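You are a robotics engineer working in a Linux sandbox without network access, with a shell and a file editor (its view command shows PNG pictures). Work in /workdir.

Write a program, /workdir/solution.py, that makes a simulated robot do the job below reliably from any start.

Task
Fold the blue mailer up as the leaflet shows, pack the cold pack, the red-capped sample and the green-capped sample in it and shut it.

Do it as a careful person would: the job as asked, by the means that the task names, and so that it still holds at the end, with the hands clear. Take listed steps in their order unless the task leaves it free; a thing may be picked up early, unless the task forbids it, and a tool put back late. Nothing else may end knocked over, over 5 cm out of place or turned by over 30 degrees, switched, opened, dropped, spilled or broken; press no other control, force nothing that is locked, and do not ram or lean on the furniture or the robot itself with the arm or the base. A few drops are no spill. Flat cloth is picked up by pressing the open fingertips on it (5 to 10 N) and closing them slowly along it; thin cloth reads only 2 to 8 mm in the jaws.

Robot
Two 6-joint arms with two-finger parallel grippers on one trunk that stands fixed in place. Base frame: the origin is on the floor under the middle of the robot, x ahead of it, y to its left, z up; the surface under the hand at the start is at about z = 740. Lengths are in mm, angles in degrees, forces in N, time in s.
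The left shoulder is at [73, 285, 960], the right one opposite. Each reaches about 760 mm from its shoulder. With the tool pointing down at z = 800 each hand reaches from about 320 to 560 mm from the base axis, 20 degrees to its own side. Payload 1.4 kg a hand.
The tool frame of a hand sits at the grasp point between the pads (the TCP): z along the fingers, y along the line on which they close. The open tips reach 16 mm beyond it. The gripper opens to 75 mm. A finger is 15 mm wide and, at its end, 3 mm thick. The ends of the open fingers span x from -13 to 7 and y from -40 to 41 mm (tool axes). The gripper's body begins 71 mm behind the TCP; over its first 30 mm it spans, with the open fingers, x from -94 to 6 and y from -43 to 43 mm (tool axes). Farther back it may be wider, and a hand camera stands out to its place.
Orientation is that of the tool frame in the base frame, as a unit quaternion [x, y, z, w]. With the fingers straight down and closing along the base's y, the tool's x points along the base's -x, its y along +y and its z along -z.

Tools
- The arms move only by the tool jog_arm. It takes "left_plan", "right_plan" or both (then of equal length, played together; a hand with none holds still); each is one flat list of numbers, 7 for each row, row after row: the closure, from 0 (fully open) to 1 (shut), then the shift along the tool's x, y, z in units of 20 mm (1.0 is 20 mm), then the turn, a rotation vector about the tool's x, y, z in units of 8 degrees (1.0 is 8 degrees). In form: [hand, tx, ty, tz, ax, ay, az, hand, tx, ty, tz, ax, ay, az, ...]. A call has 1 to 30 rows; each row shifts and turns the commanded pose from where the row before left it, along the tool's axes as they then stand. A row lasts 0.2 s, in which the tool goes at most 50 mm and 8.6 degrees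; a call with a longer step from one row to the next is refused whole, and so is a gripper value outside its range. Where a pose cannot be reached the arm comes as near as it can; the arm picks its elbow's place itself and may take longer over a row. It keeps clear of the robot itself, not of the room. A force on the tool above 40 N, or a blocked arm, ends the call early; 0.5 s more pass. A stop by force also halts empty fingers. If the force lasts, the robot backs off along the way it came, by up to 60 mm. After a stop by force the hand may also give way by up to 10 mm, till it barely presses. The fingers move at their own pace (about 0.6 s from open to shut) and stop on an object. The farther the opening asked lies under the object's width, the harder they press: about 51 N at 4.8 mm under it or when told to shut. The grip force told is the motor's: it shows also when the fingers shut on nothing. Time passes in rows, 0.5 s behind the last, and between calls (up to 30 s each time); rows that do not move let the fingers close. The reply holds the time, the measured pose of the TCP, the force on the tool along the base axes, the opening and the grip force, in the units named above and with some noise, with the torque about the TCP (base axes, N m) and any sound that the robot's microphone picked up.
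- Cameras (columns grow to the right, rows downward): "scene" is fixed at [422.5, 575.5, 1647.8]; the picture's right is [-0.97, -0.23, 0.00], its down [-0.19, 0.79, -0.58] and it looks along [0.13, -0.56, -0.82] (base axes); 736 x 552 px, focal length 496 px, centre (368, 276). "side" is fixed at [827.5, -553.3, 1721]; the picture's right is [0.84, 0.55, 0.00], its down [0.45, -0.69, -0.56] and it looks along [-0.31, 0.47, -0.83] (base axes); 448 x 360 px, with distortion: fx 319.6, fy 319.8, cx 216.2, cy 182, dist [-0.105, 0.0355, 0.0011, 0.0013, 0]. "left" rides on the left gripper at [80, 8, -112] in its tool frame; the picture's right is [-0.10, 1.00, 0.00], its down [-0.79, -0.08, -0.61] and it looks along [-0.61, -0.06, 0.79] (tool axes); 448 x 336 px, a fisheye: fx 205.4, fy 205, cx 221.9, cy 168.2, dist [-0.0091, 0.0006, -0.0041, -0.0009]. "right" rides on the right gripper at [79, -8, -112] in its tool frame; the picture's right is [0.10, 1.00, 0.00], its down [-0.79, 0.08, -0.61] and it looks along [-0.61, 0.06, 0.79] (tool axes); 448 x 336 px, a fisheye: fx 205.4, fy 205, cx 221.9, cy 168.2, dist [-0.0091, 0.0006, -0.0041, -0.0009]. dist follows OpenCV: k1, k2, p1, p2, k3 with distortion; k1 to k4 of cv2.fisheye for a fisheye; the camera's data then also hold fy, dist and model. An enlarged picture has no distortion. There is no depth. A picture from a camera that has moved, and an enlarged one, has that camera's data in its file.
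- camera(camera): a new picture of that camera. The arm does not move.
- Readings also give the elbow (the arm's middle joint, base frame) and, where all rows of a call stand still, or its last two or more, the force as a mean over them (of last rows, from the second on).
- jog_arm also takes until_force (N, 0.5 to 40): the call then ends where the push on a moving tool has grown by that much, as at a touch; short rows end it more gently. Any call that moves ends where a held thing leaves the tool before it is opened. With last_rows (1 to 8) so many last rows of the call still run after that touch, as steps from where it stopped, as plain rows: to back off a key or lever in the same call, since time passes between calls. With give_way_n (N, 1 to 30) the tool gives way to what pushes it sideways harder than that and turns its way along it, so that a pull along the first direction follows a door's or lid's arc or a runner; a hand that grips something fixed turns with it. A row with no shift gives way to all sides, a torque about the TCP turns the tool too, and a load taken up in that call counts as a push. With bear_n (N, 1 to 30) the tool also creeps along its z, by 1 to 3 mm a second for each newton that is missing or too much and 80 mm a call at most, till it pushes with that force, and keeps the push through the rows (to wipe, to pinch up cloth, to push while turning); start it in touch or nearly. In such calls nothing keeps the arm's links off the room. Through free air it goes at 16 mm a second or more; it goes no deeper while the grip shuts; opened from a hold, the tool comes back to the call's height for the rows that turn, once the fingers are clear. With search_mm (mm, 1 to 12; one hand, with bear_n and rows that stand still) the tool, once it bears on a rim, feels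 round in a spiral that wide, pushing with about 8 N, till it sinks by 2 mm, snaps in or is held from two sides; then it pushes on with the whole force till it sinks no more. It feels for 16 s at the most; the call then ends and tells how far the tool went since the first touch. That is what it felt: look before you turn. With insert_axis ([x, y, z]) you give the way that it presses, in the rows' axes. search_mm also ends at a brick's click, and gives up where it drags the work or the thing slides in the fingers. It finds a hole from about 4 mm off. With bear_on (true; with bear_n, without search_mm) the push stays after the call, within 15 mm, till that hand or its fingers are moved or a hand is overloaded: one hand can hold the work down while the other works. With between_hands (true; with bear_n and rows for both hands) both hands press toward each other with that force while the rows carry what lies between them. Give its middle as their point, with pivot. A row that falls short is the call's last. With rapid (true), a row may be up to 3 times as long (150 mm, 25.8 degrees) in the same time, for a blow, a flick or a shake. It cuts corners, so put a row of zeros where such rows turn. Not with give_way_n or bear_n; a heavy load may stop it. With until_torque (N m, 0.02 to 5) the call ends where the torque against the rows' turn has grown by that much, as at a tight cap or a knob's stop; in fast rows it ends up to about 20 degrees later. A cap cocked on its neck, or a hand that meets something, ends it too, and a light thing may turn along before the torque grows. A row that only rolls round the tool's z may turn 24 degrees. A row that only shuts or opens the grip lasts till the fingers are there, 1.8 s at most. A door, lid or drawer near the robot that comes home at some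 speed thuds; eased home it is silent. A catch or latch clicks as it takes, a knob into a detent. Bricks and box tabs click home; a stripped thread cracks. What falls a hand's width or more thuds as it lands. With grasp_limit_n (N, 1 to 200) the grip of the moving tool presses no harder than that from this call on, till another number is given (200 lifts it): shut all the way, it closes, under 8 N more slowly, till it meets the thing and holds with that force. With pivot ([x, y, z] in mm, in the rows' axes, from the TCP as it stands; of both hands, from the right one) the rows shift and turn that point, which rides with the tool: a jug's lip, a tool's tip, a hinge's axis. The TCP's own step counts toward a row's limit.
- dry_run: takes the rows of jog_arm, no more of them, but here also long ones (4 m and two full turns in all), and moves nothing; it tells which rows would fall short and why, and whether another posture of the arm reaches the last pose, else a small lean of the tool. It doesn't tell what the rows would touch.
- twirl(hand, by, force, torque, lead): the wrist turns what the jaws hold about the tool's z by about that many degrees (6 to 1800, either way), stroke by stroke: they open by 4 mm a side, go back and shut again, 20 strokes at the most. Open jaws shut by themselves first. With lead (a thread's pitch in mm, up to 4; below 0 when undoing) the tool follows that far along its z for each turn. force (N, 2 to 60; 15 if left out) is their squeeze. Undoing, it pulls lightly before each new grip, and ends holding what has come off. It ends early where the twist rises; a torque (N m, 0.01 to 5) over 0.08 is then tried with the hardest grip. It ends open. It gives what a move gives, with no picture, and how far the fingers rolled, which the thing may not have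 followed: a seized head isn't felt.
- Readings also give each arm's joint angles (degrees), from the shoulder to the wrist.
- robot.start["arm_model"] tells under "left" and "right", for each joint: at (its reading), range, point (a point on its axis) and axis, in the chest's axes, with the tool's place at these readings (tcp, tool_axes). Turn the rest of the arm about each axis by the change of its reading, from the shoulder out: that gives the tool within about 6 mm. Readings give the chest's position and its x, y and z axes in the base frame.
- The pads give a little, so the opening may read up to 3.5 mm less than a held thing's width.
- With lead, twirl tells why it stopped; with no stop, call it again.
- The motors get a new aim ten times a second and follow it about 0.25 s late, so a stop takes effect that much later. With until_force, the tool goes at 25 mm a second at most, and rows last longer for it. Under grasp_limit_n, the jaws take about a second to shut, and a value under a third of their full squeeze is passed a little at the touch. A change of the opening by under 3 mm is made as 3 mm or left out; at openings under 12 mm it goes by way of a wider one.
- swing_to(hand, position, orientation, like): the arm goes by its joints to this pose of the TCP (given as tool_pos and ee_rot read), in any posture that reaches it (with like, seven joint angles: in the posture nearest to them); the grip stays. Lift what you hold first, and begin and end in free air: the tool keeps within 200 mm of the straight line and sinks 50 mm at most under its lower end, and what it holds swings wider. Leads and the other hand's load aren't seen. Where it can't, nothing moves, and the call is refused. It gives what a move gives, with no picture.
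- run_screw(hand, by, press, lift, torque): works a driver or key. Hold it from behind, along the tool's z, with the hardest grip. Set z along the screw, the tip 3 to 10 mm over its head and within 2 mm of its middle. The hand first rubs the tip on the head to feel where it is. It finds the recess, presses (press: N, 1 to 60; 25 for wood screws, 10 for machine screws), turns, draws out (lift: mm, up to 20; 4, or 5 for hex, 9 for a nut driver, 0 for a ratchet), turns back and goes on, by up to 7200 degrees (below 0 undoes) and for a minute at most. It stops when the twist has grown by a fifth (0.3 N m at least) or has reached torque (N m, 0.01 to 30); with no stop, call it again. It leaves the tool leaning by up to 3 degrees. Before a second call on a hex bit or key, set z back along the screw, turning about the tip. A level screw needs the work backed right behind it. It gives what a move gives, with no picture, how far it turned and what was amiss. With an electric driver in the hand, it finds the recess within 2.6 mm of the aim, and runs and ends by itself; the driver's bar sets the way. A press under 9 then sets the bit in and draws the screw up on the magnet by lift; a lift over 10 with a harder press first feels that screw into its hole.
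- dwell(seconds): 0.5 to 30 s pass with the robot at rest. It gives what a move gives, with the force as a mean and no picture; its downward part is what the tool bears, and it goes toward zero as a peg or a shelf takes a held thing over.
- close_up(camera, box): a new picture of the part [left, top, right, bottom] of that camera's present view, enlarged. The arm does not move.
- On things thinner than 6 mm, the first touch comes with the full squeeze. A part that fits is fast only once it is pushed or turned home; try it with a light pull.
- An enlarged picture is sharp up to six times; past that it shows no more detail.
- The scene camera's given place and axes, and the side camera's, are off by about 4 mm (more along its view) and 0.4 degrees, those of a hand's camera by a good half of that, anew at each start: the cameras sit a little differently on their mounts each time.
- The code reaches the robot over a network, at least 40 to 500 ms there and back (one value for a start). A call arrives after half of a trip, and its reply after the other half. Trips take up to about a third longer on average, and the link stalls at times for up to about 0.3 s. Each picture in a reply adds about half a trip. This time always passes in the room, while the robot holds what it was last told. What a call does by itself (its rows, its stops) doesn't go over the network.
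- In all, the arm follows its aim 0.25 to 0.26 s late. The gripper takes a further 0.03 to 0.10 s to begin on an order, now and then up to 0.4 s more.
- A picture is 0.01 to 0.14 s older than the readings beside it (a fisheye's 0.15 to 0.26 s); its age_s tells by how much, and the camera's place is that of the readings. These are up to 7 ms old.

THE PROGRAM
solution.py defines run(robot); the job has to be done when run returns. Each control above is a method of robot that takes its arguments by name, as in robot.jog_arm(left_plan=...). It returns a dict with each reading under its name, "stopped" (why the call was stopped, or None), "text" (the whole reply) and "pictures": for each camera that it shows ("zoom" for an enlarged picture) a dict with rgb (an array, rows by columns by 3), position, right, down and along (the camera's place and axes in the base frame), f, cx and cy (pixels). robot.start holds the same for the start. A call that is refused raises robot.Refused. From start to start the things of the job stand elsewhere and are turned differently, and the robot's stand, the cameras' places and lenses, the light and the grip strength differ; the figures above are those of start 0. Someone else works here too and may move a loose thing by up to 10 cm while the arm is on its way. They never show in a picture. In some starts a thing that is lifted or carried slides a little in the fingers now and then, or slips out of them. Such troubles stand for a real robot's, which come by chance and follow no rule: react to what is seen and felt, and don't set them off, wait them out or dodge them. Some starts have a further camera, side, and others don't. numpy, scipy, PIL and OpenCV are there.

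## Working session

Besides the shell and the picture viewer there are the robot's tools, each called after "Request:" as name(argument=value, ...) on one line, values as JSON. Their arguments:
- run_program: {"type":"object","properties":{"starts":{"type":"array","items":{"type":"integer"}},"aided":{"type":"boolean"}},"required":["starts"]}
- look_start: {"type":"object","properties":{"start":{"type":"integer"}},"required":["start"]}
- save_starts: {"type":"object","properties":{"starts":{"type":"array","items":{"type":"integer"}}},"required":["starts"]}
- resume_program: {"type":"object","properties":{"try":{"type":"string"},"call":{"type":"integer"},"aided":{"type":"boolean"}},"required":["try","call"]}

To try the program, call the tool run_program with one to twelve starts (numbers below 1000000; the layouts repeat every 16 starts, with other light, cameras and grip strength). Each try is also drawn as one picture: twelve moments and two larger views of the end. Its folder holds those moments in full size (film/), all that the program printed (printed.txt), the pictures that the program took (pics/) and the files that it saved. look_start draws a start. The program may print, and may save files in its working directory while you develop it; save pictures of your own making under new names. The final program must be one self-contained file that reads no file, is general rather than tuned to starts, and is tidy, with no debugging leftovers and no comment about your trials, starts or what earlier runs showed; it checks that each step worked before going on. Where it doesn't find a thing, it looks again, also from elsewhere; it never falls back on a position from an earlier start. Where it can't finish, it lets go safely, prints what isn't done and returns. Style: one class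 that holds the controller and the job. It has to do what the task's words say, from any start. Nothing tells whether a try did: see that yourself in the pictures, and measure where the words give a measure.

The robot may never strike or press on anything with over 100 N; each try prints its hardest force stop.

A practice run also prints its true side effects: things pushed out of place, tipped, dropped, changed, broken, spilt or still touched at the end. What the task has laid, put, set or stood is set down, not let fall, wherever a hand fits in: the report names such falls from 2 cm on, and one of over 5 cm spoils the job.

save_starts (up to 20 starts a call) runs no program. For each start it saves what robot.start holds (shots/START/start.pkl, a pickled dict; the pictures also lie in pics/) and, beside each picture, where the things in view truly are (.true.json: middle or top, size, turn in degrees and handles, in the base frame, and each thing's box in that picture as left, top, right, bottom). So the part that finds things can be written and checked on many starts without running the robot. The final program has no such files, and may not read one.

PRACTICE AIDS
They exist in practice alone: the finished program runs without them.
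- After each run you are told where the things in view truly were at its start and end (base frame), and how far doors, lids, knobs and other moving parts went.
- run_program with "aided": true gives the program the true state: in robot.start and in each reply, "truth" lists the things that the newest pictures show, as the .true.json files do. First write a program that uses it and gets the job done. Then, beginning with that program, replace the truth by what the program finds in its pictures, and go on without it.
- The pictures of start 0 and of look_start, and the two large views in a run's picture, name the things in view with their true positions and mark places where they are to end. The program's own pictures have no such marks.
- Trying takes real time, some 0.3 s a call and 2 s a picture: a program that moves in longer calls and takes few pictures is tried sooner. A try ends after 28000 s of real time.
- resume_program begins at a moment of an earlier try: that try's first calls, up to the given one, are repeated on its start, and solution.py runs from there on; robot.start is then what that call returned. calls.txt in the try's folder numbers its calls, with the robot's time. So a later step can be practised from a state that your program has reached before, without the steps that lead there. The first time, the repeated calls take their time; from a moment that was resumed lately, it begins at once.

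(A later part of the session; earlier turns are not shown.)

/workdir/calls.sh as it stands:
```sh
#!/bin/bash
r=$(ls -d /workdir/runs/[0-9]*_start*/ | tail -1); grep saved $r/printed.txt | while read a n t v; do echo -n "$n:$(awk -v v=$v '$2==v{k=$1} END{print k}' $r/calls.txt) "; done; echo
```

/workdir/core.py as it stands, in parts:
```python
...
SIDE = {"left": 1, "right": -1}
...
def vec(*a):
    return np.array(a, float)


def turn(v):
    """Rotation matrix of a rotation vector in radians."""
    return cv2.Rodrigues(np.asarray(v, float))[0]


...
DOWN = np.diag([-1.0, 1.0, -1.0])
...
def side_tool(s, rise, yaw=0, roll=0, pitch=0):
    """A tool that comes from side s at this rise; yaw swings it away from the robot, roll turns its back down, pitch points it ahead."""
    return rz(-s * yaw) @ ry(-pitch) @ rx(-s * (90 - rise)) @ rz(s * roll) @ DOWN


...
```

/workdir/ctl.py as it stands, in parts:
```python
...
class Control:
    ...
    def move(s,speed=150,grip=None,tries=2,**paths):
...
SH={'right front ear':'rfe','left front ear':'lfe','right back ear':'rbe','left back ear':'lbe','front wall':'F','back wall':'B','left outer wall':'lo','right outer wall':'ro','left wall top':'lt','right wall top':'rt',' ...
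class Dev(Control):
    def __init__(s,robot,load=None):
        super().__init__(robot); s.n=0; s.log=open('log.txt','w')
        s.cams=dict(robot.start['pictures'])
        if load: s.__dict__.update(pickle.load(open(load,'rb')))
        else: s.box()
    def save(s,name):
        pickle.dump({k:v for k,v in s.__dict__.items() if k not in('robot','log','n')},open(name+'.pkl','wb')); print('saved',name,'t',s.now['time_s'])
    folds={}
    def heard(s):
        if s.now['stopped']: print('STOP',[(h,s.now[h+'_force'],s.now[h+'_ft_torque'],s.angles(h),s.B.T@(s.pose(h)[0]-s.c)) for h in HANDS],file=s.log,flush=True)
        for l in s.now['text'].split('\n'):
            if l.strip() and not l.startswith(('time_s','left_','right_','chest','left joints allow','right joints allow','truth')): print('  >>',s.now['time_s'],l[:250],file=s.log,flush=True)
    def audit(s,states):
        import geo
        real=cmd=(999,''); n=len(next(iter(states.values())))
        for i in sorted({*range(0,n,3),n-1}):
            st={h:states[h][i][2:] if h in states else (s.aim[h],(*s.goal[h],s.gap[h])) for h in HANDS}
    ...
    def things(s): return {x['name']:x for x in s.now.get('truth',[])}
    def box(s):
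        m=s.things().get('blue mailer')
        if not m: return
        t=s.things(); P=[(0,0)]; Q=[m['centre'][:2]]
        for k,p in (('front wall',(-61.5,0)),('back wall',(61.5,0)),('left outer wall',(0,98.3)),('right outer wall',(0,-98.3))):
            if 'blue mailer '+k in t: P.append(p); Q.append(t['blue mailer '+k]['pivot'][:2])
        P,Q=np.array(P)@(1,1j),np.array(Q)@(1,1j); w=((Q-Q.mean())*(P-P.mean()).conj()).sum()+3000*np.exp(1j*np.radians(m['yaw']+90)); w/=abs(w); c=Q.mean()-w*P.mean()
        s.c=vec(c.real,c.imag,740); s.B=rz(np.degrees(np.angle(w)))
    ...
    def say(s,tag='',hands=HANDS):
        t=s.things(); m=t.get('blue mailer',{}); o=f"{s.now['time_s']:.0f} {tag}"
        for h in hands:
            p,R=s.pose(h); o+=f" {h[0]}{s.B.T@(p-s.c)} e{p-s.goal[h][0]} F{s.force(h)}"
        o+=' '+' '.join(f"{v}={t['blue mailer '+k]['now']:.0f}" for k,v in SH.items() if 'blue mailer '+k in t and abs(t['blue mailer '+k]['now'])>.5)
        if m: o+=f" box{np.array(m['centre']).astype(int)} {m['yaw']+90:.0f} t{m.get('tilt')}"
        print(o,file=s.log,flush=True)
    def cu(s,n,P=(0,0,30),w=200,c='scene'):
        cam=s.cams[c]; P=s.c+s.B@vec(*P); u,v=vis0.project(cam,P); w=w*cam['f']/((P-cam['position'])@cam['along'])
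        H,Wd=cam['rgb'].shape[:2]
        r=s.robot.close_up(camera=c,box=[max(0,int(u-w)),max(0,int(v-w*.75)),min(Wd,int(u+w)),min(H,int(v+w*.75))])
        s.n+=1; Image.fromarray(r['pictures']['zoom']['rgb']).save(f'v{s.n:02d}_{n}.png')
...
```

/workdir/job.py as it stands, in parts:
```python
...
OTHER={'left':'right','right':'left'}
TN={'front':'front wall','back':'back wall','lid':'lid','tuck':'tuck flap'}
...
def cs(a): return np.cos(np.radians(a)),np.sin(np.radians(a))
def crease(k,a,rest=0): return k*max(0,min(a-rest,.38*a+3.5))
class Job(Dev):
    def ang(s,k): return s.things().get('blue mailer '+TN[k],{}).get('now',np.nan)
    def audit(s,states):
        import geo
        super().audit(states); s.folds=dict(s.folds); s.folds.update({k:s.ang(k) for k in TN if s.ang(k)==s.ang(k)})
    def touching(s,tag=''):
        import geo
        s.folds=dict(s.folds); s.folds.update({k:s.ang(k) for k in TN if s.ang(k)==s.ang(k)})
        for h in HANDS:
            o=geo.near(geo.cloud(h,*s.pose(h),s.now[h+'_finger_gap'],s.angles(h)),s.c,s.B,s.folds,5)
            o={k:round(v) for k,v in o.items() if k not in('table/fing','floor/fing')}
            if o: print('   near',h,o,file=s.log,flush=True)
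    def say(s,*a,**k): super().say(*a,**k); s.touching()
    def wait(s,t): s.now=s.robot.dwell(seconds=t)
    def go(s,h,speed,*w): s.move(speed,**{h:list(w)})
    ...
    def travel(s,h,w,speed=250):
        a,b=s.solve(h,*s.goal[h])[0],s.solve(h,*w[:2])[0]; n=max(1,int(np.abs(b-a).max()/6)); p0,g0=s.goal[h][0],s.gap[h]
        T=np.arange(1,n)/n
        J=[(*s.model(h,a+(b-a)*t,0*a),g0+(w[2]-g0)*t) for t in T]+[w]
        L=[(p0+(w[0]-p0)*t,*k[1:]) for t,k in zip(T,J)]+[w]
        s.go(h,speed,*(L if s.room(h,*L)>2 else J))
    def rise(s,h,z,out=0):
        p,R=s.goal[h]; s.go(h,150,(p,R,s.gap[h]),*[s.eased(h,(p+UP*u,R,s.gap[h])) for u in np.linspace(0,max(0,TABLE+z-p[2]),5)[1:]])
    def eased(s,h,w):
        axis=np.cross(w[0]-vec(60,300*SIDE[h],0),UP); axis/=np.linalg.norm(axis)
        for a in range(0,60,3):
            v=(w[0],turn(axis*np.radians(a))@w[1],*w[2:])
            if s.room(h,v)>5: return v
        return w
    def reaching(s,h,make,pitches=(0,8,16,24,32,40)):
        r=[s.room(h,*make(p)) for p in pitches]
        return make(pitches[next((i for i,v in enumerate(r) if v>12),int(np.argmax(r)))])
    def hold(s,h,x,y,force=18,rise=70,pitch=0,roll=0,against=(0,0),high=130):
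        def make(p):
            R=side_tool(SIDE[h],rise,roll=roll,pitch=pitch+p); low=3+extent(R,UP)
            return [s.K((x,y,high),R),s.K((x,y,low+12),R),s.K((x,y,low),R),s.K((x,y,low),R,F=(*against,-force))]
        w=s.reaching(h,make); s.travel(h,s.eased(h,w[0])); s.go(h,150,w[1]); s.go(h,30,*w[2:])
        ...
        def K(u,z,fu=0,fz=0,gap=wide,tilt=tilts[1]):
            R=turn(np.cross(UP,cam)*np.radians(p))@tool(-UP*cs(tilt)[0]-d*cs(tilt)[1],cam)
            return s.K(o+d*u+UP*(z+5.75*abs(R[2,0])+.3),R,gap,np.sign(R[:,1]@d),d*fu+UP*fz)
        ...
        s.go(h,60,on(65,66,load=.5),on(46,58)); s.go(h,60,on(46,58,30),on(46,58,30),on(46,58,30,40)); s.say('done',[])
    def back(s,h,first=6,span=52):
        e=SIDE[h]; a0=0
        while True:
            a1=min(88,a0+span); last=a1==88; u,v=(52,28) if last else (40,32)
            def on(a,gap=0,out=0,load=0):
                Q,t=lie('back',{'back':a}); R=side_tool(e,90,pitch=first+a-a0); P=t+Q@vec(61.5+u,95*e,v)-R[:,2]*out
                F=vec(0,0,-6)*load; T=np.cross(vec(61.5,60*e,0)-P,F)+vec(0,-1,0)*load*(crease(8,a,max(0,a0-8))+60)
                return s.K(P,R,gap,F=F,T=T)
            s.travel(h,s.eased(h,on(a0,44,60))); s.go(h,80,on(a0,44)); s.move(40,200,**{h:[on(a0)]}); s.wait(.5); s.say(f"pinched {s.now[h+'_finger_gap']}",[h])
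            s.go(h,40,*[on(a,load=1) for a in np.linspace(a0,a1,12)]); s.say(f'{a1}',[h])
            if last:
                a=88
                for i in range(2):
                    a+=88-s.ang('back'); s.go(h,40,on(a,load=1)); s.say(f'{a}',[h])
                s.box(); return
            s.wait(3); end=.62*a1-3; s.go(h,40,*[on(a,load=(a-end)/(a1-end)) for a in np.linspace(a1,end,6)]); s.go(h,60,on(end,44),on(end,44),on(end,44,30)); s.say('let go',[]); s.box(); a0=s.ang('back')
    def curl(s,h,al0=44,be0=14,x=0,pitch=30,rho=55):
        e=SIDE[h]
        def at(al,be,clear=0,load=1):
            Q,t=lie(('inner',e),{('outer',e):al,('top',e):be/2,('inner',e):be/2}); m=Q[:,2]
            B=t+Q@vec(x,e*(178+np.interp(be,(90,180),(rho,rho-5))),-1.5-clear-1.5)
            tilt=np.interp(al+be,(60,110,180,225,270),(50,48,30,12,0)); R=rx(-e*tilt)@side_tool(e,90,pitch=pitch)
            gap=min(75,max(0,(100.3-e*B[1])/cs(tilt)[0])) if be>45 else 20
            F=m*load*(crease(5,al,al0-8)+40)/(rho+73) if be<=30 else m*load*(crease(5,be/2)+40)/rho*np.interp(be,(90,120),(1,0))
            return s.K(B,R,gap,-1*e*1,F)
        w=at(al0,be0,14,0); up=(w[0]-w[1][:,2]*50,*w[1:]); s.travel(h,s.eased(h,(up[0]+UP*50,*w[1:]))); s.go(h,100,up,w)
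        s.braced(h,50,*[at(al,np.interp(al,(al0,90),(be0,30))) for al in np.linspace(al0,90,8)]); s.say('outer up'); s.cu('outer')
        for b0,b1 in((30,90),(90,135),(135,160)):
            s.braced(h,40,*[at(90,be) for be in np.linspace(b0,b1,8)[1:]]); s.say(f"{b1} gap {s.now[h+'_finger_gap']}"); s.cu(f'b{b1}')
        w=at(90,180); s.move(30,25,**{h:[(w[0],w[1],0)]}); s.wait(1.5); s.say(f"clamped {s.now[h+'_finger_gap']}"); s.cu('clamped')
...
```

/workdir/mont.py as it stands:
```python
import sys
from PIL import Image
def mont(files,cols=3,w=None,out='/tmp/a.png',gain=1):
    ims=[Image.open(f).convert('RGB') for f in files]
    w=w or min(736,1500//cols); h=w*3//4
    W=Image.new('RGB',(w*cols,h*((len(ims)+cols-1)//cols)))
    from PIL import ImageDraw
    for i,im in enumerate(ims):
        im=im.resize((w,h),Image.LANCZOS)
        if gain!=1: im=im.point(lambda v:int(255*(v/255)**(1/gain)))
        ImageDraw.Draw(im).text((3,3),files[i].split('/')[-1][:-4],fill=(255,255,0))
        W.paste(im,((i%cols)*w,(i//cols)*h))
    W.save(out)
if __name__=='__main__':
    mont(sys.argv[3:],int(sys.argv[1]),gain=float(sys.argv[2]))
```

```bash
cd /workdir
cat > last.sh <<'E'
#!/bin/bash
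r=$(ls -d /workdir/runs/[0-9]*_start*/ | tail -1); echo $r; grep -v '^left \[\|^right \[' $r/log.txt | sed 's/\[ */[/g; s/  */ /g' | cut -c1-230 | head -${N:-45}
if [ -n "$1" ]; then python3 /workdir/mont.py $1 1.5 $r/v*.png 2>/dev/null; fi
/workdir/calls.sh
E
python3 - <<'E'
s=open('job.py').read()
s=s.replace("""        e=SIDE[h]; a0=0
        while True:
""","""        e=SIDE[h]; a0=0
        for stage in range(4):
""")
s=s.replace("""if k not in('table/fing','floor/fing')}""","""if k not in('table/fing','floor/fing') and not (s.gap[h]<40 and k.endswith('/fing') and v<1)}""")
open('job.py','w').write(s)
s=open('ctl.py').read()
s=s.replace("""if 'blue mailer '+k in t and abs(t['blue mailer '+k]['now'])>.5)""","""if 'blue mailer '+k in t and abs(t['blue mailer '+k]['now']-s.shown.get(k,0))>1.5)
        s.shown={**s.shown,**{k:t['blue mailer '+k]['now'] for k in SH if 'blue mailer '+k in t and abs(t['blue mailer '+k]['now']-s.shown.get(k,0))>1.5}}""")
s=s.replace("    folds={}\n","    folds={}; shown={}\n")
open('ctl.py','w').write(s)
E
cat > solution.py <<'E'
import sys; sys.path.insert(0,'/workdir')
from job import *
def run(robot):
    s=Job(robot,load='/workdir/runs/056_start6/d.pkl'); K=s.K
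    try:
        s.travel('left',(vec(400,240,920),DOWN,44))
        s.hold('right',-25,-45,10,rise=87,pitch=15,high=150)
        s.back('left'); s.cu('back'); s.rise('right',190); s.say('free'); s.box(); s.save('e')
        s.curl('right',41,13); s.save('f')
    except Trouble as e: print(e)
E
```

```text
(no output)
```

Request:
resume_program(try="056_start6", call=172, aided=true)

```text
start 6: the program crashed; ended at 471 s after 28 calls; force stops 0; side effects: lab box is still touched; picture: runs/058_start6/film.png
truly, at the start (base frame, mm): blue mailer middle [399.0, 61.0, 741.0], turned -90.0 degrees; cold pack middle [406.0, 515.0, 748.0], turned 102.0 degrees; blue mailer inside top [403.0, 61.0, 743.0], turned -90.0 degrees; red-capped sample middle [334.0, -288.0, 748.0], turned -31.0 degrees; green-capped sample middle [502.0, -273.0, 748.0], turned -165.0 degrees; blue mailer left front ear middle [302.0, 184.0, 741.0], turned to -0.0 degrees (shut 90.0, open 0.0); blue mailer right front ear middle [302.0, -62.0, 741.0], turned to -0.0 degrees (shut 90.0, open 0.0); blue mailer front wall middle [301.0, 61.0, 741.0], turned to 0.0 degrees (shut 90.0, open 0.0); blue mailer left outer wall middle [399.0, 196.0, 741.0], turned to 0.0 degrees (shut 90.0, open 0.0); blue mailer left wall top middle [399.0, 236.0, 741.0], turned to 0.0 degrees (shut 90.0, open 0.0); blue mailer right outer wall middle [399.0, -74.0, 741.0], turned to 0.0 degrees (shut 90.0, open 0.0); blue mailer right wall top middle [399.0, -114.0, 741.0], turned to 0.0 degrees (shut 90.0, open 0.0); blue mailer left inner wall middle [399.0, 275.0, 741.0], turned to 0.0 degrees (shut 90.0, open 0.0); blue mailer right inner wall middle [399.0, -153.0, 741.0],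 turned to 0.0 degrees (shut 90.0, open 0.0); blue mailer left back ear middle [496.0, 184.0, 741.0], turned to 0.0 degrees (shut 90.0, open 0.0); blue mailer back wall middle [497.0, 61.0, 741.0], turned to -0.0 degrees (shut 90.0, open 0.0)
truly, at the end (base frame, mm): blue mailer middle [395.0, 69.0, 741.0], turned -87.0 degrees; cold pack middle [406.0, 515.0, 748.0], turned 102.0 degrees; blue mailer inside top [399.0, 69.0, 743.0], turned -87.0 degrees; red-capped sample middle [334.0, -288.0, 748.0], turned -31.0 degrees; green-capped sample middle [502.0, -273.0, 748.0], turned -165.0 degrees; blue mailer right front ear middle [363.0, -29.0, 779.0], turned to 88.8 degrees (shut 90.0, open 0.0); blue mailer left back ear middle [462.0, 167.0, 785.0], turned to 89.7 degrees (shut 90.0, open 0.0); blue mailer front wall middle [330.0, 65.0, 778.0], turned to 84.7 degrees (shut 90.0, open 0.0); blue mailer right outer wall middle [402.0, -57.0, 766.0], turned to 41.0 degrees (shut 90.0, open 0.0); blue mailer left wall top middle [387.0, 225.0, 791.0], turned to 11.6 degrees (shut 90.0, open 0.0); blue mailer left outer wall middle [388.0, 195.0, 765.0], turned to 40.0 degrees (shut 90.0, open 0.0); blue mailer left inner wall middle [385.0, 248.0, 823.0], turned to 1.3 degrees (shut 90.0, open 0.0); blue mailer left front ear middle [353.0, 162.0, 779.0], turned to 87.9 degrees (shut 90.0, open 0.0); blue mailer right back ear middle [472.0, -21.0, 785.0], turned to 92.8 degrees (shut 90.0, open 0.0); blue mailer right wall top middle [403.0, -87.0, 792.0], turned to 4.8 degrees (shut 90.0, open 0.0); blue mailer left lid wing middle [555.0, 192.0, 823.0], turned to 0.0 degrees (shut 90.0, open 0.0)
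truly, parts that move: blue mailer left front ear turns from 90 (shut) to 0 (open) degrees: -0 at the start, -0 to 88 on the way, 87.9 at the end; blue mailer right front ear turns from 90 (shut) to 0 (open) degrees: -0 at the start, -0 to 88.9 on the way, 88.8 at the end; blue mailer front wall turns from 90 (shut) to 0 (open) degrees: 0 at the start, 0 to 84.9 on the way, 84.7 at the end; blue mailer left outer wall turns from 90 (shut) to 0 (open) degrees: 0 at the start, 0 to 41.1 on the way, 40 at the end; blue mailer left wall top turns from 90 (shut) to 0 (open) degrees: 0 at the start, 0 to 11.6 on the way, 11.6 at the end; blue mailer right outer wall turns from 90 (shut) to 0 (open) degrees: 0 at the start, 0 to 41.5 on the way, 41 at the end; blue mailer right wall top turns from 90 (shut) to 0 (open) degrees: 0 at the start, 0 to 4.8 on the way, 4.8 at the end; blue mailer left inner wall turns from 90 (shut) to 0 (open) degrees: 0 at the start, 0 to 1.3 on the way, 1.3 at the end
Traceback (most recent call last):
  File "solution.py", line 8, in run
    s.back('left'); s.cu('back'); s.rise('right',190); s.say('free'); s.box(); s.save('e')
    ~~~~~~^^^^^^^^
  File "/workdir/job.py", line 122, in back
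    s.travel(h,s.eased(h,on(a0,44,60))); s.go(h,80,on(a0,44)); s.move(40,200,**{h:[on(a0)]}); s.wait(.5); s.say(f"pinched {s.now[h+'_finger_gap']}",[h])
    ~~~~~~~~^^^^^^^^^^^^^^^^^^^^^^^^^^^
  File "/workdir/job.py", line 27, in travel
    a,b=s.solve(h,*s.goal[h])[0],s.solve(h,*w[:2])[0]; n=max(1,int(np.abs(b-a).max()/6)); p0,g0=s.goal[h][0],s.gap[h]
                                                               ~~~^^^^^^^^^^^^^^^^^^^^^
ValueError: cannot convert float NaN to integer
```

```bash
cd /workdir; ./last.sh 3
```

```text
/workdir/runs/058_start6/
420 pinched 2.2 l[97.7 96.2 31.4] e[-3.8 1.3 -2.1] F[0.2 0.2 -1.4] rfe=89 lfe=88 lbe=90 F=85 lo=41 ro=42 lt=12 rt=5 box[402 65 741] -1 t0
 near right {'front ear-/body': 1}
424 52 l[53.7 98.5 45.2] e[-7.2 3.6 -7.6] F[-6.6 1.9 2.9] rbe=93 B=51 box[399 66 741] 0 t0
 near right {'front ear-/body': 1}
432 let go B=20 box[399 66 741] 0 t0
 near right {'front ear-/body': 1}
438 pinched 2.2 l[84.5 95.8 43.6] e[-3.4 0.8 -1.7] F[0.1 0. -1.1] box[399 67 741] 0 t0
 near right {'front ear-/body': 1}
442 72.3 l[36.2 98.1 42.8] e[-7. 3. -6.5] F[-5.8 1.8 1.5] B=72 box[397 68 741] 2 t0
 near left {'front ear+/fing': 4}
 near right {'front ear-/body': 1}
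452 let go B=31 box[397 68 741] 2 t0
 near right {'front ear-/body': 1}
458 pinched 2.2 l[75.6 95.7 48.6] e[-3.6 0.6 -1. ] F[0.2 -0. -1.3] box[397 68 741] 2 t0
 near right {'front ear-/body': 1}
462 83.2 l[26.6 98.2 38.2] e[-8. 2.9 -6.8] F[-3.8 1.6 -0.8] B=83 box[395 69 741] 3 t0
 near right {'front ear-/body': 1}
471 let go box[395 69 741] 3 t0
 near right {'front ear-/body': 1}
```

```bash
cd /workdir
python3 - <<'E'
s=open('job.py').read()
a=s.index("    def back(s,h"); b=s.index("    def curl(")
s=s[:a]+'''    def take_ear(s,h,a,u,v,pitches):
        e=SIDE[h]; Q,t=lie('back',{'back':a}); P=t+Q@vec(61.5+u,95*e,v)
        def make(p): R=side_tool(e,90,pitch=p); return [s.K(P-R[:,2]*45,R,44),s.K(P,R,44),s.K(P,R,0)]
        w=s.reaching(h,make,pitches); s.travel(h,s.eased(h,(w[0][0]+UP*25,*w[0][1:]))); s.go(h,80,*w[:2]); s.move(40,200,**{h:w[2:]}); s.wait(.5); s.say(f"pinched {s.now[h+'_finger_gap']}",[h])
    def let_go(s,h,out=45,gap=44):
        p,R=s.goal[h]; s.go(h,60,(p,R,0),(p,R,gap),(p,R,gap),(p,R,gap),(p-R[:,2]*out,R,gap))
    def bearing(s,h,a,by=0,load=1):
        "the hand on a back ear, turned with the wall by an angle"
        p,R=s.goal[h]; o=s.c+s.B@vec(61.5,60*SIDE[h],1.5); Q=turn(-s.B[:,1]*np.radians(by)); p=o+Q@(p-o); F=vec(0,0,-5)
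        return p,Q@R,0,load*np.r_[F,np.cross(o-p,F)-s.B[:,1]*crease(8,a)]
    def back(s,h,mid=50):
        o=OTHER[h]; s.take_ear(h,0,40,32,(4,8,12)); s.go(h,40,*[s.bearing(h,a,a) for a in np.linspace(0,mid,10)]); s.say('mid',[h]); s.box(); a=s.ang('back')
        s.take_ear(o,a,38,36,(16,22,28,34)); s.move(40,**{o:[s.bearing(o,a)],h:[s.bearing(h,a,0,0)]}); s.let_go(h,25); s.say('passed'); s.box(); a=s.ang('back')
        s.take_ear(h,a,52,28,(10,14)); s.move(40,**{o:[s.bearing(o,a,0,0)],h:[s.bearing(h,a)]}); s.let_go(o); s.say('back')
        s.go(o,150,s.eased(o,(s.goal[o][0]+vec(-30,SIDE[o]*60,70),s.goal[o][1],20)))
        s.go(h,40,*[s.bearing(h,b,b-a) for b in np.linspace(a,86,8)]); s.say('up',[h])
        for i in range(2): s.box(); s.go(h,40,s.bearing(h,88,88-s.ang('back'))); s.say('set',[h])
        s.box()
'''+s[b:]
open('job.py','w').write(s)
E
cat > solution.py <<'E'
import sys; sys.path.insert(0,'/workdir')
from job import *
def run(robot):
    s=Job(robot,load='/workdir/runs/056_start6/d.pkl'); K=s.K
    try:
        s.back('left'); s.cu('back'); s.save('e')
        s.curl('right',41,13); s.save('f')
    except Trouble as e: print(e)
E
```

```text
(no output)
```

Request:
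resume_program(try="056_start6", call=172, aided=true)

```text
start 6: the program crashed; ended at 426 s after 11 calls; force stops 0; side effects: lab box right back ear is still touched; picture: runs/059_start6/film.png
truly, at the start (base frame, mm): blue mailer middle [399.0, 61.0, 741.0], turned -90.0 degrees; cold pack middle [406.0, 515.0, 748.0], turned 102.0 degrees; blue mailer inside top [403.0, 61.0, 743.0], turned -90.0 degrees; red-capped sample middle [334.0, -288.0, 748.0], turned -31.0 degrees; green-capped sample middle [502.0, -273.0, 748.0], turned -165.0 degrees; blue mailer left front ear middle [302.0, 184.0, 741.0], turned to -0.0 degrees (shut 90.0, open 0.0); blue mailer right front ear middle [302.0, -62.0, 741.0], turned to -0.0 degrees (shut 90.0, open 0.0); blue mailer front wall middle [301.0, 61.0, 741.0], turned to 0.0 degrees (shut 90.0, open 0.0); blue mailer left outer wall middle [399.0, 196.0, 741.0], turned to 0.0 degrees (shut 90.0, open 0.0); blue mailer left wall top middle [399.0, 236.0, 741.0], turned to 0.0 degrees (shut 90.0, open 0.0); blue mailer right outer wall middle [399.0, -74.0, 741.0], turned to 0.0 degrees (shut 90.0, open 0.0); blue mailer right wall top middle [399.0, -114.0, 741.0], turned to 0.0 degrees (shut 90.0, open 0.0); blue mailer left inner wall middle [399.0, 275.0, 741.0], turned to 0.0 degrees (shut 90.0, open 0.0); blue mailer right inner wall middle [399.0, -153.0, 741.0], turned to 0.0 degrees (shut 90.0, open 0.0); blue mailer left back ear middle [496.0, 184.0, 741.0], turned to 0.0 degrees (shut 90.0, open 0.0); blue mailer back wall middle [497.0, 61.0, 741.0], turned to -0.0 degrees (shut 90.0, open 0.0)
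truly, at the end (base frame, mm): blue mailer middle [401.0, 66.0, 741.0], turned -91.0 degrees; cold pack middle [406.0, 515.0, 748.0], turned 102.0 degrees; blue mailer inside top [405.0, 66.0, 743.0], turned -91.0 degrees; red-capped sample middle [334.0, -288.0, 748.0], turned -31.0 degrees; green-capped sample middle [502.0, -273.0, 748.0], turned -165.0 degrees; blue mailer right back ear middle [463.0, -29.0, 786.0], turned to 90.0 degrees (shut 90.0, open 0.0); blue mailer left back ear middle [466.0, 161.0, 786.0], turned to 89.4 degrees (shut 90.0, open 0.0); blue mailer left outer wall middle [403.0, 193.0, 765.0], turned to 39.9 degrees (shut 90.0, open 0.0); blue mailer left wall top middle [404.0, 223.0, 791.0], turned to 11.6 degrees (shut 90.0, open 0.0); blue mailer right outer wall middle [400.0, -60.0, 765.0], turned to 40.4 degrees (shut 90.0, open 0.0); blue mailer left front ear middle [366.0, 163.0, 779.0], turned to 87.9 degrees (shut 90.0, open 0.0); blue mailer right wall top middle [399.0, -90.0, 791.0], turned to 4.7 degrees (shut 90.0, open 0.0); blue mailer left inner wall middle [404.0, 246.0, 822.0], turned to 1.3 degrees (shut 90.0, open 0.0); blue mailer right front ear middle [363.0, -29.0, 779.0], turned to 88.8 degrees (shut 90.0, open 0.0); blue mailer right inner wall middle [399.0, -114.0, 822.0], turned to 7.7 degrees (shut 90.0, open 0.0); blue mailer right lid wing middle [547.0, -50.0, 843.0], turned to 0.9 degrees (shut 90.0, open 0.0)
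truly, parts that move: blue mailer left front ear turns from 90 (shut) to 0 (open) degrees: -0 at the start, -0 to 88 on the way, 87.9 at the end; blue mailer right front ear turns from 90 (shut) to 0 (open) degrees: -0 at the start, -0 to 88.9 on the way, 88.8 at the end; blue mailer front wall turns from 90 (shut) to 0 (open) degrees: 0 at the start, 0 to 84.9 on the way, 84.6 at the end; blue mailer left outer wall turns from 90 (shut) to 0 (open) degrees: 0 at the start, 0 to 41.1 on the way, 39.9 at the end; blue mailer left wall top turns from 90 (shut) to 0 (open) degrees: 0 at the start, 0 to 11.6 on the way, 11.6 at the end; blue mailer right outer wall turns from 90 (shut) to 0 (open) degrees: 0 at the start, 0 to 41.5 on the way, 40.4 at the end; blue mailer right wall top turns from 90 (shut) to 0 (open) degrees: 0 at the start, 0 to 4.7 on the way, 4.7 at the end; blue mailer left inner wall turns from 90 (shut) to 0 (open) degrees: 0 at the start, 0 to 1.3 on the way, 1.3 at the end
Traceback (most recent call last):
  File "solution.py", line 6, in run
    s.back('left'); s.cu('back'); s.save('e')
    ~~~~~~^^^^^^^^
  File "/workdir/job.py", line 127, in back
    s.take_ear(h,a,52,28,(10,14)); s.move(40,**{o:[s.bearing(o,a,0,0)],h:[s.bearing(h,a)]}); s.let_go(o); s.say('back')
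    ~~~~~~~~~~^^^^^^^^^^^^^^^^^^^
  File "/workdir/job.py", line 117, in take_ear
    w=s.reaching(h,make,pitches); s.travel(h,s.eased(h,(w[0][0]+UP*25,*w[0][1:]))); s.go(h,80,*w[:2]); s.move(40,200,**{h:w[2:]}); s.wait(.5); s.say(f"pinched {s.now[h+'_finger_gap']}",[h])
                                  ~~~~~~~~^^^^^^^^^^^^^^^^^^^^^^^^^^^^^^^^^^^^^^^^
  File "/workdir/job.py", line 27, in travel
    a,b=s.solve(h,*s.goal[h])[0],s.solve(h,*w[:2])[0]; n=max(1,int(np.abs(b-a).max()/6)); p0,g0=s.goal[h][0],s.gap[h]
                                                               ~~~^^^^^^^^^^^^^^^^^^^^^
ValueError: cannot convert float NaN to integer
```

```bash
cd /workdir; ./last.sh 3
```

```text
/workdir/runs/059_start6/
412 pinched 2.2 l[98. 96.6 34.2] e[-3.4 1.6 0.7] F[0.2 -0.1 -2.6] lfe=88 rbe=93 lbe=90 F=85 lo=41 lt=12 box[402 65 742] -1 t0
416 mid l[56.5 97.7 47.4] e[-6.2 2.8 -5.4] F[-6.9 2. 4.4] rfe=89 B=50 box[401 66 741] -1 t0
422 pinched 2.2 r[57.4 -94.9 51.9] e[-1.3 0.1 -1.9] F[0.7 0.2 -2.7] rbe=90 ro=40 rt=5 ri=8 box[401 66 741] -1 t0
426 passed l[41.5 95.2 68.4] e[-1.6 1.5 1. ] F[-4.4 0.8 3.6] r[57.9 -95.3 51.3] e[-0.8 -0.3 -2.5] F[1. -1. -8.1] box[401 66 741] -1 t0
```

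```bash
cd /workdir; python3 - <<'E'
s=open('job.py').read()
s=s.replace("""    def ang(s,k): return s.things().get('blue mailer '+TN[k],{}).get('now',np.nan)
""","""    def ang(s,k):
        t=s.things(); a=t.get('blue mailer '+TN[k],{}).get('now',np.nan)
        if a!=a and k=='back':
            for n in('left back ear','right back ear'):
                if 'blue mailer '+n in t:
                    p=s.B.T@(vec(*t['blue mailer '+n]['centre'])-s.c); a=np.degrees(np.arctan2(p[2]-1.5,p[0]-61.5)-np.arctan2(28.7,35.8))
        return a if a==a else s.folds.get(k,np.nan)
""")
open('job.py','w').write(s)
E
```

```text
(no output)
```

Request:
resume_program(try="056_start6", call=172, aided=true)

```text
start 6: the program ran to its end; ended at 468 s after 35 calls; force stops 0; side effects: lab box left back ear is still touched; lab box right inner is still touched; picture: runs/060_start6/film.png
truly, at the start (base frame, mm): blue mailer middle [399.0, 61.0, 741.0], turned -90.0 degrees; cold pack middle [406.0, 515.0, 748.0], turned 102.0 degrees; blue mailer inside top [403.0, 61.0, 743.0], turned -90.0 degrees; red-capped sample middle [334.0, -288.0, 748.0], turned -31.0 degrees; green-capped sample middle [502.0, -273.0, 748.0], turned -165.0 degrees; blue mailer left front ear middle [302.0, 184.0, 741.0], turned to -0.0 degrees (shut 90.0, open 0.0); blue mailer right front ear middle [302.0, -62.0, 741.0], turned to -0.0 degrees (shut 90.0, open 0.0); blue mailer front wall middle [301.0, 61.0, 741.0], turned to 0.0 degrees (shut 90.0, open 0.0); blue mailer left outer wall middle [399.0, 196.0, 741.0], turned to 0.0 degrees (shut 90.0, open 0.0); blue mailer left wall top middle [399.0, 236.0, 741.0], turned to 0.0 degrees (shut 90.0, open 0.0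); blue mailer right outer wall middle [399.0, -74.0, 741.0], turned to 0.0 degrees (shut 90.0, open 0.0); blue mailer right wall top middle [399.0, -114.0, 741.0], turned to 0.0 degrees (shut 90.0, open 0.0); blue mailer left inner wall middle [399.0, 275.0, 741.0], turned to 0.0 degrees (shut 90.0, open 0.0); blue mailer right inner wall middle [399.0, -153.0, 741.0], turned to 0.0 degrees (shut 90.0, open 0.0); blue mailer left back ear middle [496.0, 184.0, 741.0], turned to 0.0 degrees (shut 90.0, open 0.0); blue mailer back wall middle [497.0, 61.0, 741.0], turned to -0.0 degrees (shut 90.0, open 0.0)
truly, at the end (base frame, mm): blue mailer middle [416.0, 82.0, 742.0], turned -83.0 degrees; cold pack middle [406.0, 515.0, 748.0], turned 102.0 degrees; blue mailer inside top [420.0, 83.0, 744.0], turned -83.0 degrees; red-capped sample middle [334.0, -288.0, 748.0], turned -31.0 degrees; green-capped sample middle [502.0, -273.0, 748.0], turned -165.0 degrees; blue mailer right inner wall middle [426.0, -1.0, 855.0], turned to 6.1 degrees (shut 90.0, open 0.0); blue mailer right wall top middle [427.0, -15.0, 818.0], turned to 14.8 degrees (shut 90.0, open 0.0); blue mailer left back ear middle [438.0, 182.0, 779.0], turned to 86.5 degrees (shut 90.0, open 0.0); blue mailer left outer wall middle [400.0, 208.0, 767.0], turned to 39.6 degrees (shut 90.0, open 0.0); blue mailer left front ear middle [367.0, 173.0, 781.0], turned to 87.8 degrees (shut 90.0, open 0.0); blue mailer left wall top middle [397.0, 237.0, 793.0], turned to 11.6 degrees (shut 90.0, open 0.0); blue mailer right outer wall middle [428.0, -15.0, 778.0], turned to 90.4 degrees (shut 90.0, open 0.0); blue mailer right front ear middle [390.0, -16.0, 779.0], turned to 91.3 degrees (shut 90.0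, open 0.0); blue mailer right back ear middle [461.0, -6.0, 777.0], turned to 93.6 degrees (shut 90.0, open 0.0); blue mailer right lid wing middle [492.0, -25.0, 874.0], turned to 0.9 degrees (shut 90.0, open 0.0); blue mailer left lid wing middle [465.0, 202.0, 877.0], turned to 0.0 degrees (shut 90.0, open 0.0)
truly, parts that move: blue mailer left front ear turns from 90 (shut) to 0 (open) degrees: -0 at the start, -0 to 88 on the way, 87.8 at the end; blue mailer right front ear turns from 90 (shut) to 0 (open) degrees: -0 at the start, -0 to 91.5 on the way, 91.3 at the end; blue mailer front wall turns from 90 (shut) to 0 (open) degrees: 0 at the start, 0 to 84.9 on the way, 84.5 at the end; blue mailer left outer wall turns from 90 (shut) to 0 (open) degrees: 0 at the start, 0 to 41.1 on the way, 39.6 at the end; blue mailer left wall top turns from 90 (shut) to 0 (open) degrees: 0 at the start, 0 to 11.6 on the way, 11.6 at the end; blue mailer right outer wall turns from 90 (shut) to 0 (open) degrees: 0 at the start, 0 to 90.4 on the way, 90.4 at the end; blue mailer right wall top turns from 90 (shut) to 0 (open) degrees: 0 at the start, 0 to 14.8 on the way, 14.8 at the end; blue mailer left inner wall turns from 90 (shut) to 0 (open) degrees: 0 at the start, 0 to 1.3 on the way, 1.3 at the end
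saved e t 444.1
saved f t 467.7
```

```bash
cd /workdir; ./last.sh 3
```

```text
/workdir/runs/060_start6/
413 pinched 2.2 l[98.8 96.3 34.6] e[-2.7 1.4 1.1] F[0.2 -0.2 -3. ] lfe=88 rbe=93 lbe=90 F=85 lo=41 lt=12 box[402 65 742] -1 t0
416 mid l[57.1 97.5 48.1] e[-5.5 2.6 -4.6] F[-5.9 1.6 4.2] rfe=89 B=49 box[402 66 741] -1 t0
423 pinched 2.2 r[60. -95.1 52.4] e[0.9 -0.1 -1.4] F[0.5 0.2 -3. ] rbe=90 ro=41 rt=5 ri=8 box[401 66 741] -1 t0
426 passed l[41.7 94.9 68.7] e[-1.6 1.4 1.3] F[-3.8 0.6 3.7] r[60.4 -95.7 51.8] e[1.3 -0.7 -2. ] F[0.8 -0.8 -8.3] box[401 66 741] -1 t0
434 pinched 1.9 l[71.9 96.3 57.7] e[-3.6 1.4 -1.2] F[0.5 -0.2 -2.5] box[401 66 741] -1 t0
438 back l[71.6 96.8 56.9] e[-4. 1.8 -1.9] F[1.5 1. -7.6] r[47.9 -94.3 94.4] e[0.5 0.4 -2.7] F[-0.3 -0.1 2.5] box[402 66 741] -1 t0
442 up l[29.5 99.3 50.2] e[-7.7 4.4 -5.1] F[-5.9 1.6 5.9] lbe=88 B=87 box[401 67 741] 1 t0
443 set l[32.1 97. 49.6] e[-7.8 4.7 -5.2] F[-6.1 1.6 6. ] box[401 68 741] 1 t0
444 set l[31.9 96.9 49.4] e[-8.4 5. -5.3] F[-5. 1.4 4.4] box[400 68 741] 2 t0
454 outer up l[31.6 96.1 49.4] e[-9.1 4.1 -5.4] F[-2. -0.9 -0.1] r[-2.1 -77.2 119.9] e[-2.1 1.4 -3.1] F[1.1 2.8 -2.4] ro=90 rt=11 ri=23 box[400 67 741] 1 t0
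458 90 gap 71.8 l[34.8 107.5 49.6] e[-6.2 15.7 -5.2] F[-6.7 0. 4.6] r[17.6 -59. 100.1] e[17.4 10.9 35.6] F[4.5 6.5 -13.5] rfe=91 rt=14 ri=14 box[410 79 742] 6 t0
 near right {'inner-/fing': 3}
461 135 gap 48.5 l[35.4 111. 49.5] e[-5.7 19.2 -5.3] F[-7.6 -1.3 5.5] r[25.8 -61.6 86.7] e[25.4 15.6 49.6] F[6.9 6.9 -19.1] rbe=93 lbe=86 ri=9 box[414 82 742] 7 t0
 near right {'inner-/fing': 0}
464 160 gap 30.7 l[36.6 111. 50.2] e[-4.5 19.2 -4.6] F[-7.2 -1.4 4.7] r[28.4 -68.6 84.1] e[27.9 17.9 56.8] F[9. 6.9 -24. ] ri=4 box[415 82 742] 7 t0
468 clamped 26.3 l[37.1 111.1 50.6] e[-4. 19.3 -4.1] F[-7.2 -1.5 4.2] r[30.6 -71.4 84.1] e[30. 23.8 59.6] F[8.4 4.7 -23.1] ri=6 box[416 82 742] 7 t1
e:193 f:206 
```

View /tmp/a.png

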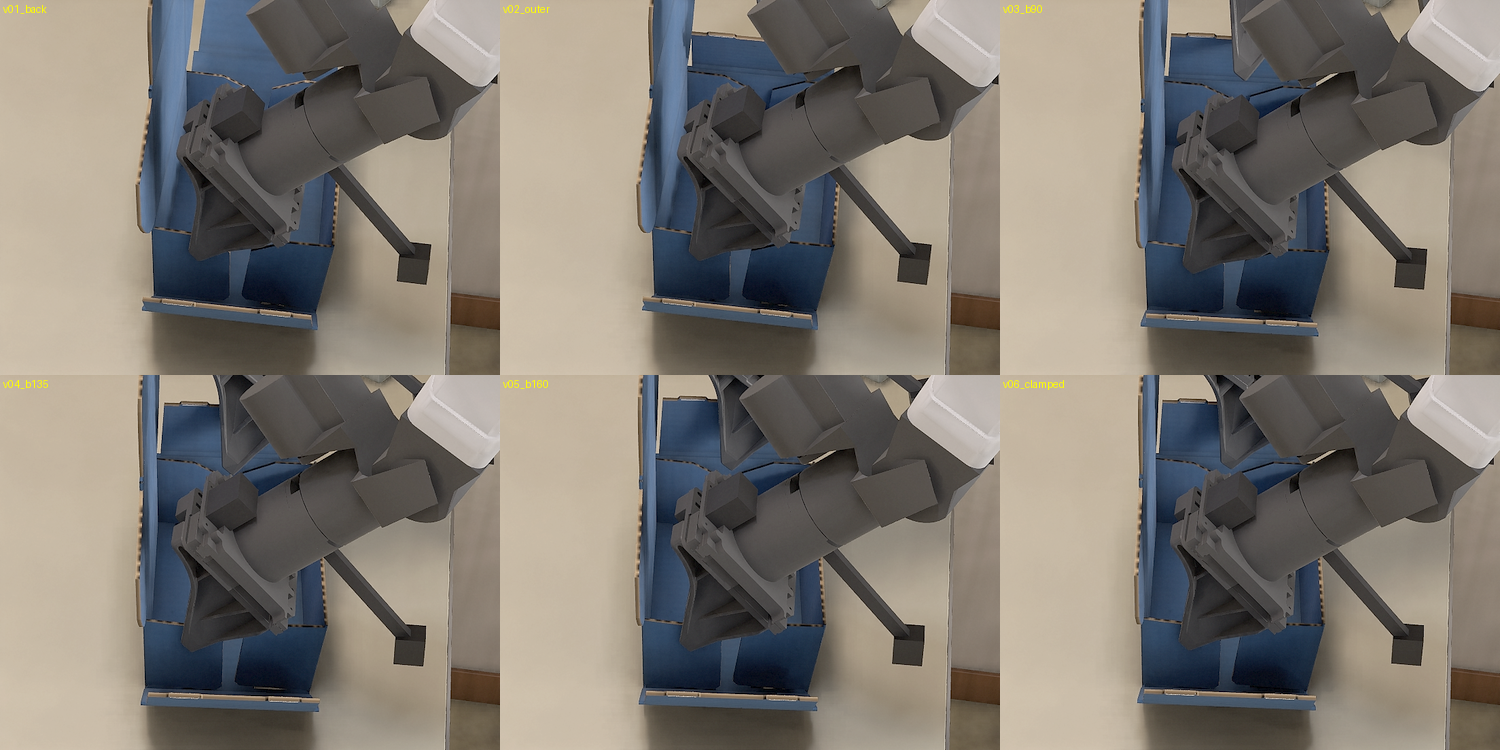

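```bash
cd /workdir
python3 - <<'E'
s=open('job.py').read()
s=s.replace("gap=min(75,max(0,(100.3-e*B[1])/cs(tilt)[0])) if be>45 else 20","gap=min(68,max(0,(100.3-e*B[1])/cs(tilt)[0])) if be>85 else 68")
s=s.replace("pitch=30,rho=55","pitch=30,rho=48").replace("(rho,rho-5)","(rho,rho)")
open('job.py','w').write(s)
E
cat > solution.py <<'E'
import sys; sys.path.insert(0,'/workdir')
from job import *
def run(robot):
    s=Job(robot,load='/workdir/runs/060_start6/e.pkl'); K=s.K
    try:
        s.curl('right',41,13); s.save('f')
    except Trouble as e: print(e)
E
```

```text
(no output)
```

Request:
resume_program(try="060_start6", call=193, aided=true)

```text
start 6: the program ran to its end; ended at 467 s after 13 calls; force stops 0; side effects: lab box left back ear is still touched; lab box right side is still touched; lab box right inner is still touched; picture: runs/061_start6/film.png
truly, at the start (base frame, mm): blue mailer middle [399.0, 61.0, 741.0], turned -90.0 degrees; cold pack middle [406.0, 515.0, 748.0], turned 102.0 degrees; blue mailer inside top [403.0, 61.0, 743.0], turned -90.0 degrees; red-capped sample middle [334.0, -288.0, 748.0], turned -31.0 degrees; green-capped sample middle [502.0, -273.0, 748.0], turned -165.0 degrees; blue mailer left front ear middle [302.0, 184.0, 741.0], turned to -0.0 degrees (shut 90.0, open 0.0); blue mailer right front ear middle [302.0, -62.0, 741.0], turned to -0.0 degrees (shut 90.0, open 0.0); blue mailer front wall middle [301.0, 61.0, 741.0], turned to 0.0 degrees (shut 90.0, open 0.0); blue mailer left outer wall middle [399.0, 196.0, 741.0], turned to 0.0 degrees (shut 90.0, open 0.0); blue mailer left wall top middle [399.0, 236.0, 741.0], turned to 0.0 degrees (shut 90.0, open 0.0); blue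 mailer right outer wall middle [399.0, -74.0, 741.0], turned to 0.0 degrees (shut 90.0, open 0.0); blue mailer right wall top middle [399.0, -114.0, 741.0], turned to 0.0 degrees (shut 90.0, open 0.0); blue mailer left inner wall middle [399.0, 275.0, 741.0], turned to 0.0 degrees (shut 90.0, open 0.0); blue mailer right inner wall middle [399.0, -153.0, 741.0], turned to 0.0 degrees (shut 90.0, open 0.0); blue mailer left back ear middle [496.0, 184.0, 741.0], turned to 0.0 degrees (shut 90.0, open 0.0); blue mailer back wall middle [497.0, 61.0, 741.0], turned to -0.0 degrees (shut 90.0, open 0.0)
truly, at the end (base frame, mm): blue mailer middle [400.0, 69.0, 742.0], turned -89.0 degrees; cold pack middle [406.0, 515.0, 748.0], turned 102.0 degrees; blue mailer inside top [404.0, 69.0, 743.0], turned -89.0 degrees; red-capped sample middle [334.0, -288.0, 748.0], turned -31.0 degrees; green-capped sample middle [502.0, -273.0, 748.0], turned -165.0 degrees; blue mailer right inner wall middle [402.0, -23.0, 782.0], turned to 121.9 degrees (shut 90.0, open 0.0); blue mailer right outer wall middle [402.0, -29.0, 778.0], turned to 90.4 degrees (shut 90.0, open 0.0); blue mailer left back ear middle [433.0, 165.0, 777.0], turned to 88.2 degrees (shut 90.0, open 0.0); blue mailer right wall top middle [402.0, -26.0, 816.0], turned to 57.6 degrees (shut 90.0, open 0.0); blue mailer right front ear middle [365.0, -27.0, 779.0], turned to 90.0 degrees (shut 90.0, open 0.0); blue mailer right back ear middle [437.0, -25.0, 777.0], turned to 90.0 degrees (shut 90.0, open 0.0); blue mailer left outer wall middle [397.0, 195.0, 765.0], turned to 39.6 degrees (shut 90.0, open 0.0); blue mailer left front ear middle [361.0, 164.0, 779.0], turned to 87.8 degrees (shut 90.0, open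 0.0); blue mailer left wall top middle [397.0, 226.0, 791.0], turned to 11.6 degrees (shut 90.0, open 0.0); blue mailer left lid wing middle [463.0, 185.0, 874.0], turned to 0.0 degrees (shut 90.0, open 0.0); blue mailer left inner wall middle [396.0, 250.0, 822.0], turned to 1.3 degrees (shut 90.0, open 0.0)
truly, parts that move: blue mailer left front ear turns from 90 (shut) to 0 (open) degrees: -0 at the start, -0 to 88 on the way, 87.8 at the end; blue mailer right front ear turns from 90 (shut) to 0 (open) degrees: -0 at the start, -0 to 90 on the way, 90 at the end; blue mailer front wall turns from 90 (shut) to 0 (open) degrees: 0 at the start, 0 to 84.9 on the way, 84.5 at the end; blue mailer left outer wall turns from 90 (shut) to 0 (open) degrees: 0 at the start, 0 to 41.1 on the way, 39.6 at the end; blue mailer left wall top turns from 90 (shut) to 0 (open) degrees: 0 at the start, 0 to 11.6 on the way, 11.6 at the end; blue mailer right outer wall turns from 90 (shut) to 0 (open) degrees: 0 at the start, 0 to 90.4 on the way, 90.4 at the end; blue mailer right wall top turns from 90 (shut) to 0 (open) degrees: 0 at the start, 0 to 57.6 on the way, 57.6 at the end; blue mailer left inner wall turns from 90 (shut) to 0 (open) degrees: 0 at the start, 0 to 1.3 on the way, 1.3 at the end
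saved f t 466.2
```

```bash
cd /workdir; ./last.sh 3
```

```text
/workdir/runs/061_start6/
454 outer up l[31.9 95.8 49.4] e[-8.8 3.9 -5.3] F[-2.8 -0.8 0.8] r[-4.2 -96.5 97.4] e[-4.2 2.4 -2.5] F[0.7 1.9 -2.1] ro=90 rt=12 ri=24 box[400 67 741] 1 t0
457 90 gap 63.3 l[32.3 96.6 49.6] e[-8.4 4.7 -5.1] F[-1.7 1.5 -1. ] r[-3.6 -77.4 59.5] e[-3.5 -4.6 -7. ] F[1.1 1.8 -5.5] rt=24 ri=74 box[400 67 741] 1 t0
460 135 gap 45.9 l[32.4 98.1 49.3] e[-8.4 6.3 -5.4] F[-0.8 0.2 -2. ] r[1.2 -77.8 43.6] e[1.2 0.5 3. ] F[0.8 0.6 -3. ] ro=89 rt=21 ri=111 box[400 69 741] 1 t0
 near right {'outer-/fing': 1}
462 160 gap 27.0 l[32.4 98.1 49.3] e[-8.4 6.3 -5.4] F[-0.8 0.2 -2. ] r[2.4 -85.2 35. ] e[2.3 1.2 4.7] F[0.3 0.1 -1.6] ro=90 ri=134 box[400 69 741] 1 t0
 near right {'front ear-/fing': 3, 'back ear-/fing': 5, 'top-/fing': 3}
466 clamped 8.9 l[32.5 98.2 49.3] e[-8.3 6.4 -5.4] F[-1.1 0.2 -1.7] r[2.9 -93.8 32.6] e[2.8 0.7 6.1] F[1. 0.6 -3.6] rt=57 ri=122 box[400 69 742] 1 t0
 near right {'front ear-/fing': 1, 'back ear-/fing': 2, 'inner-/fing': 1}
f:205 
```

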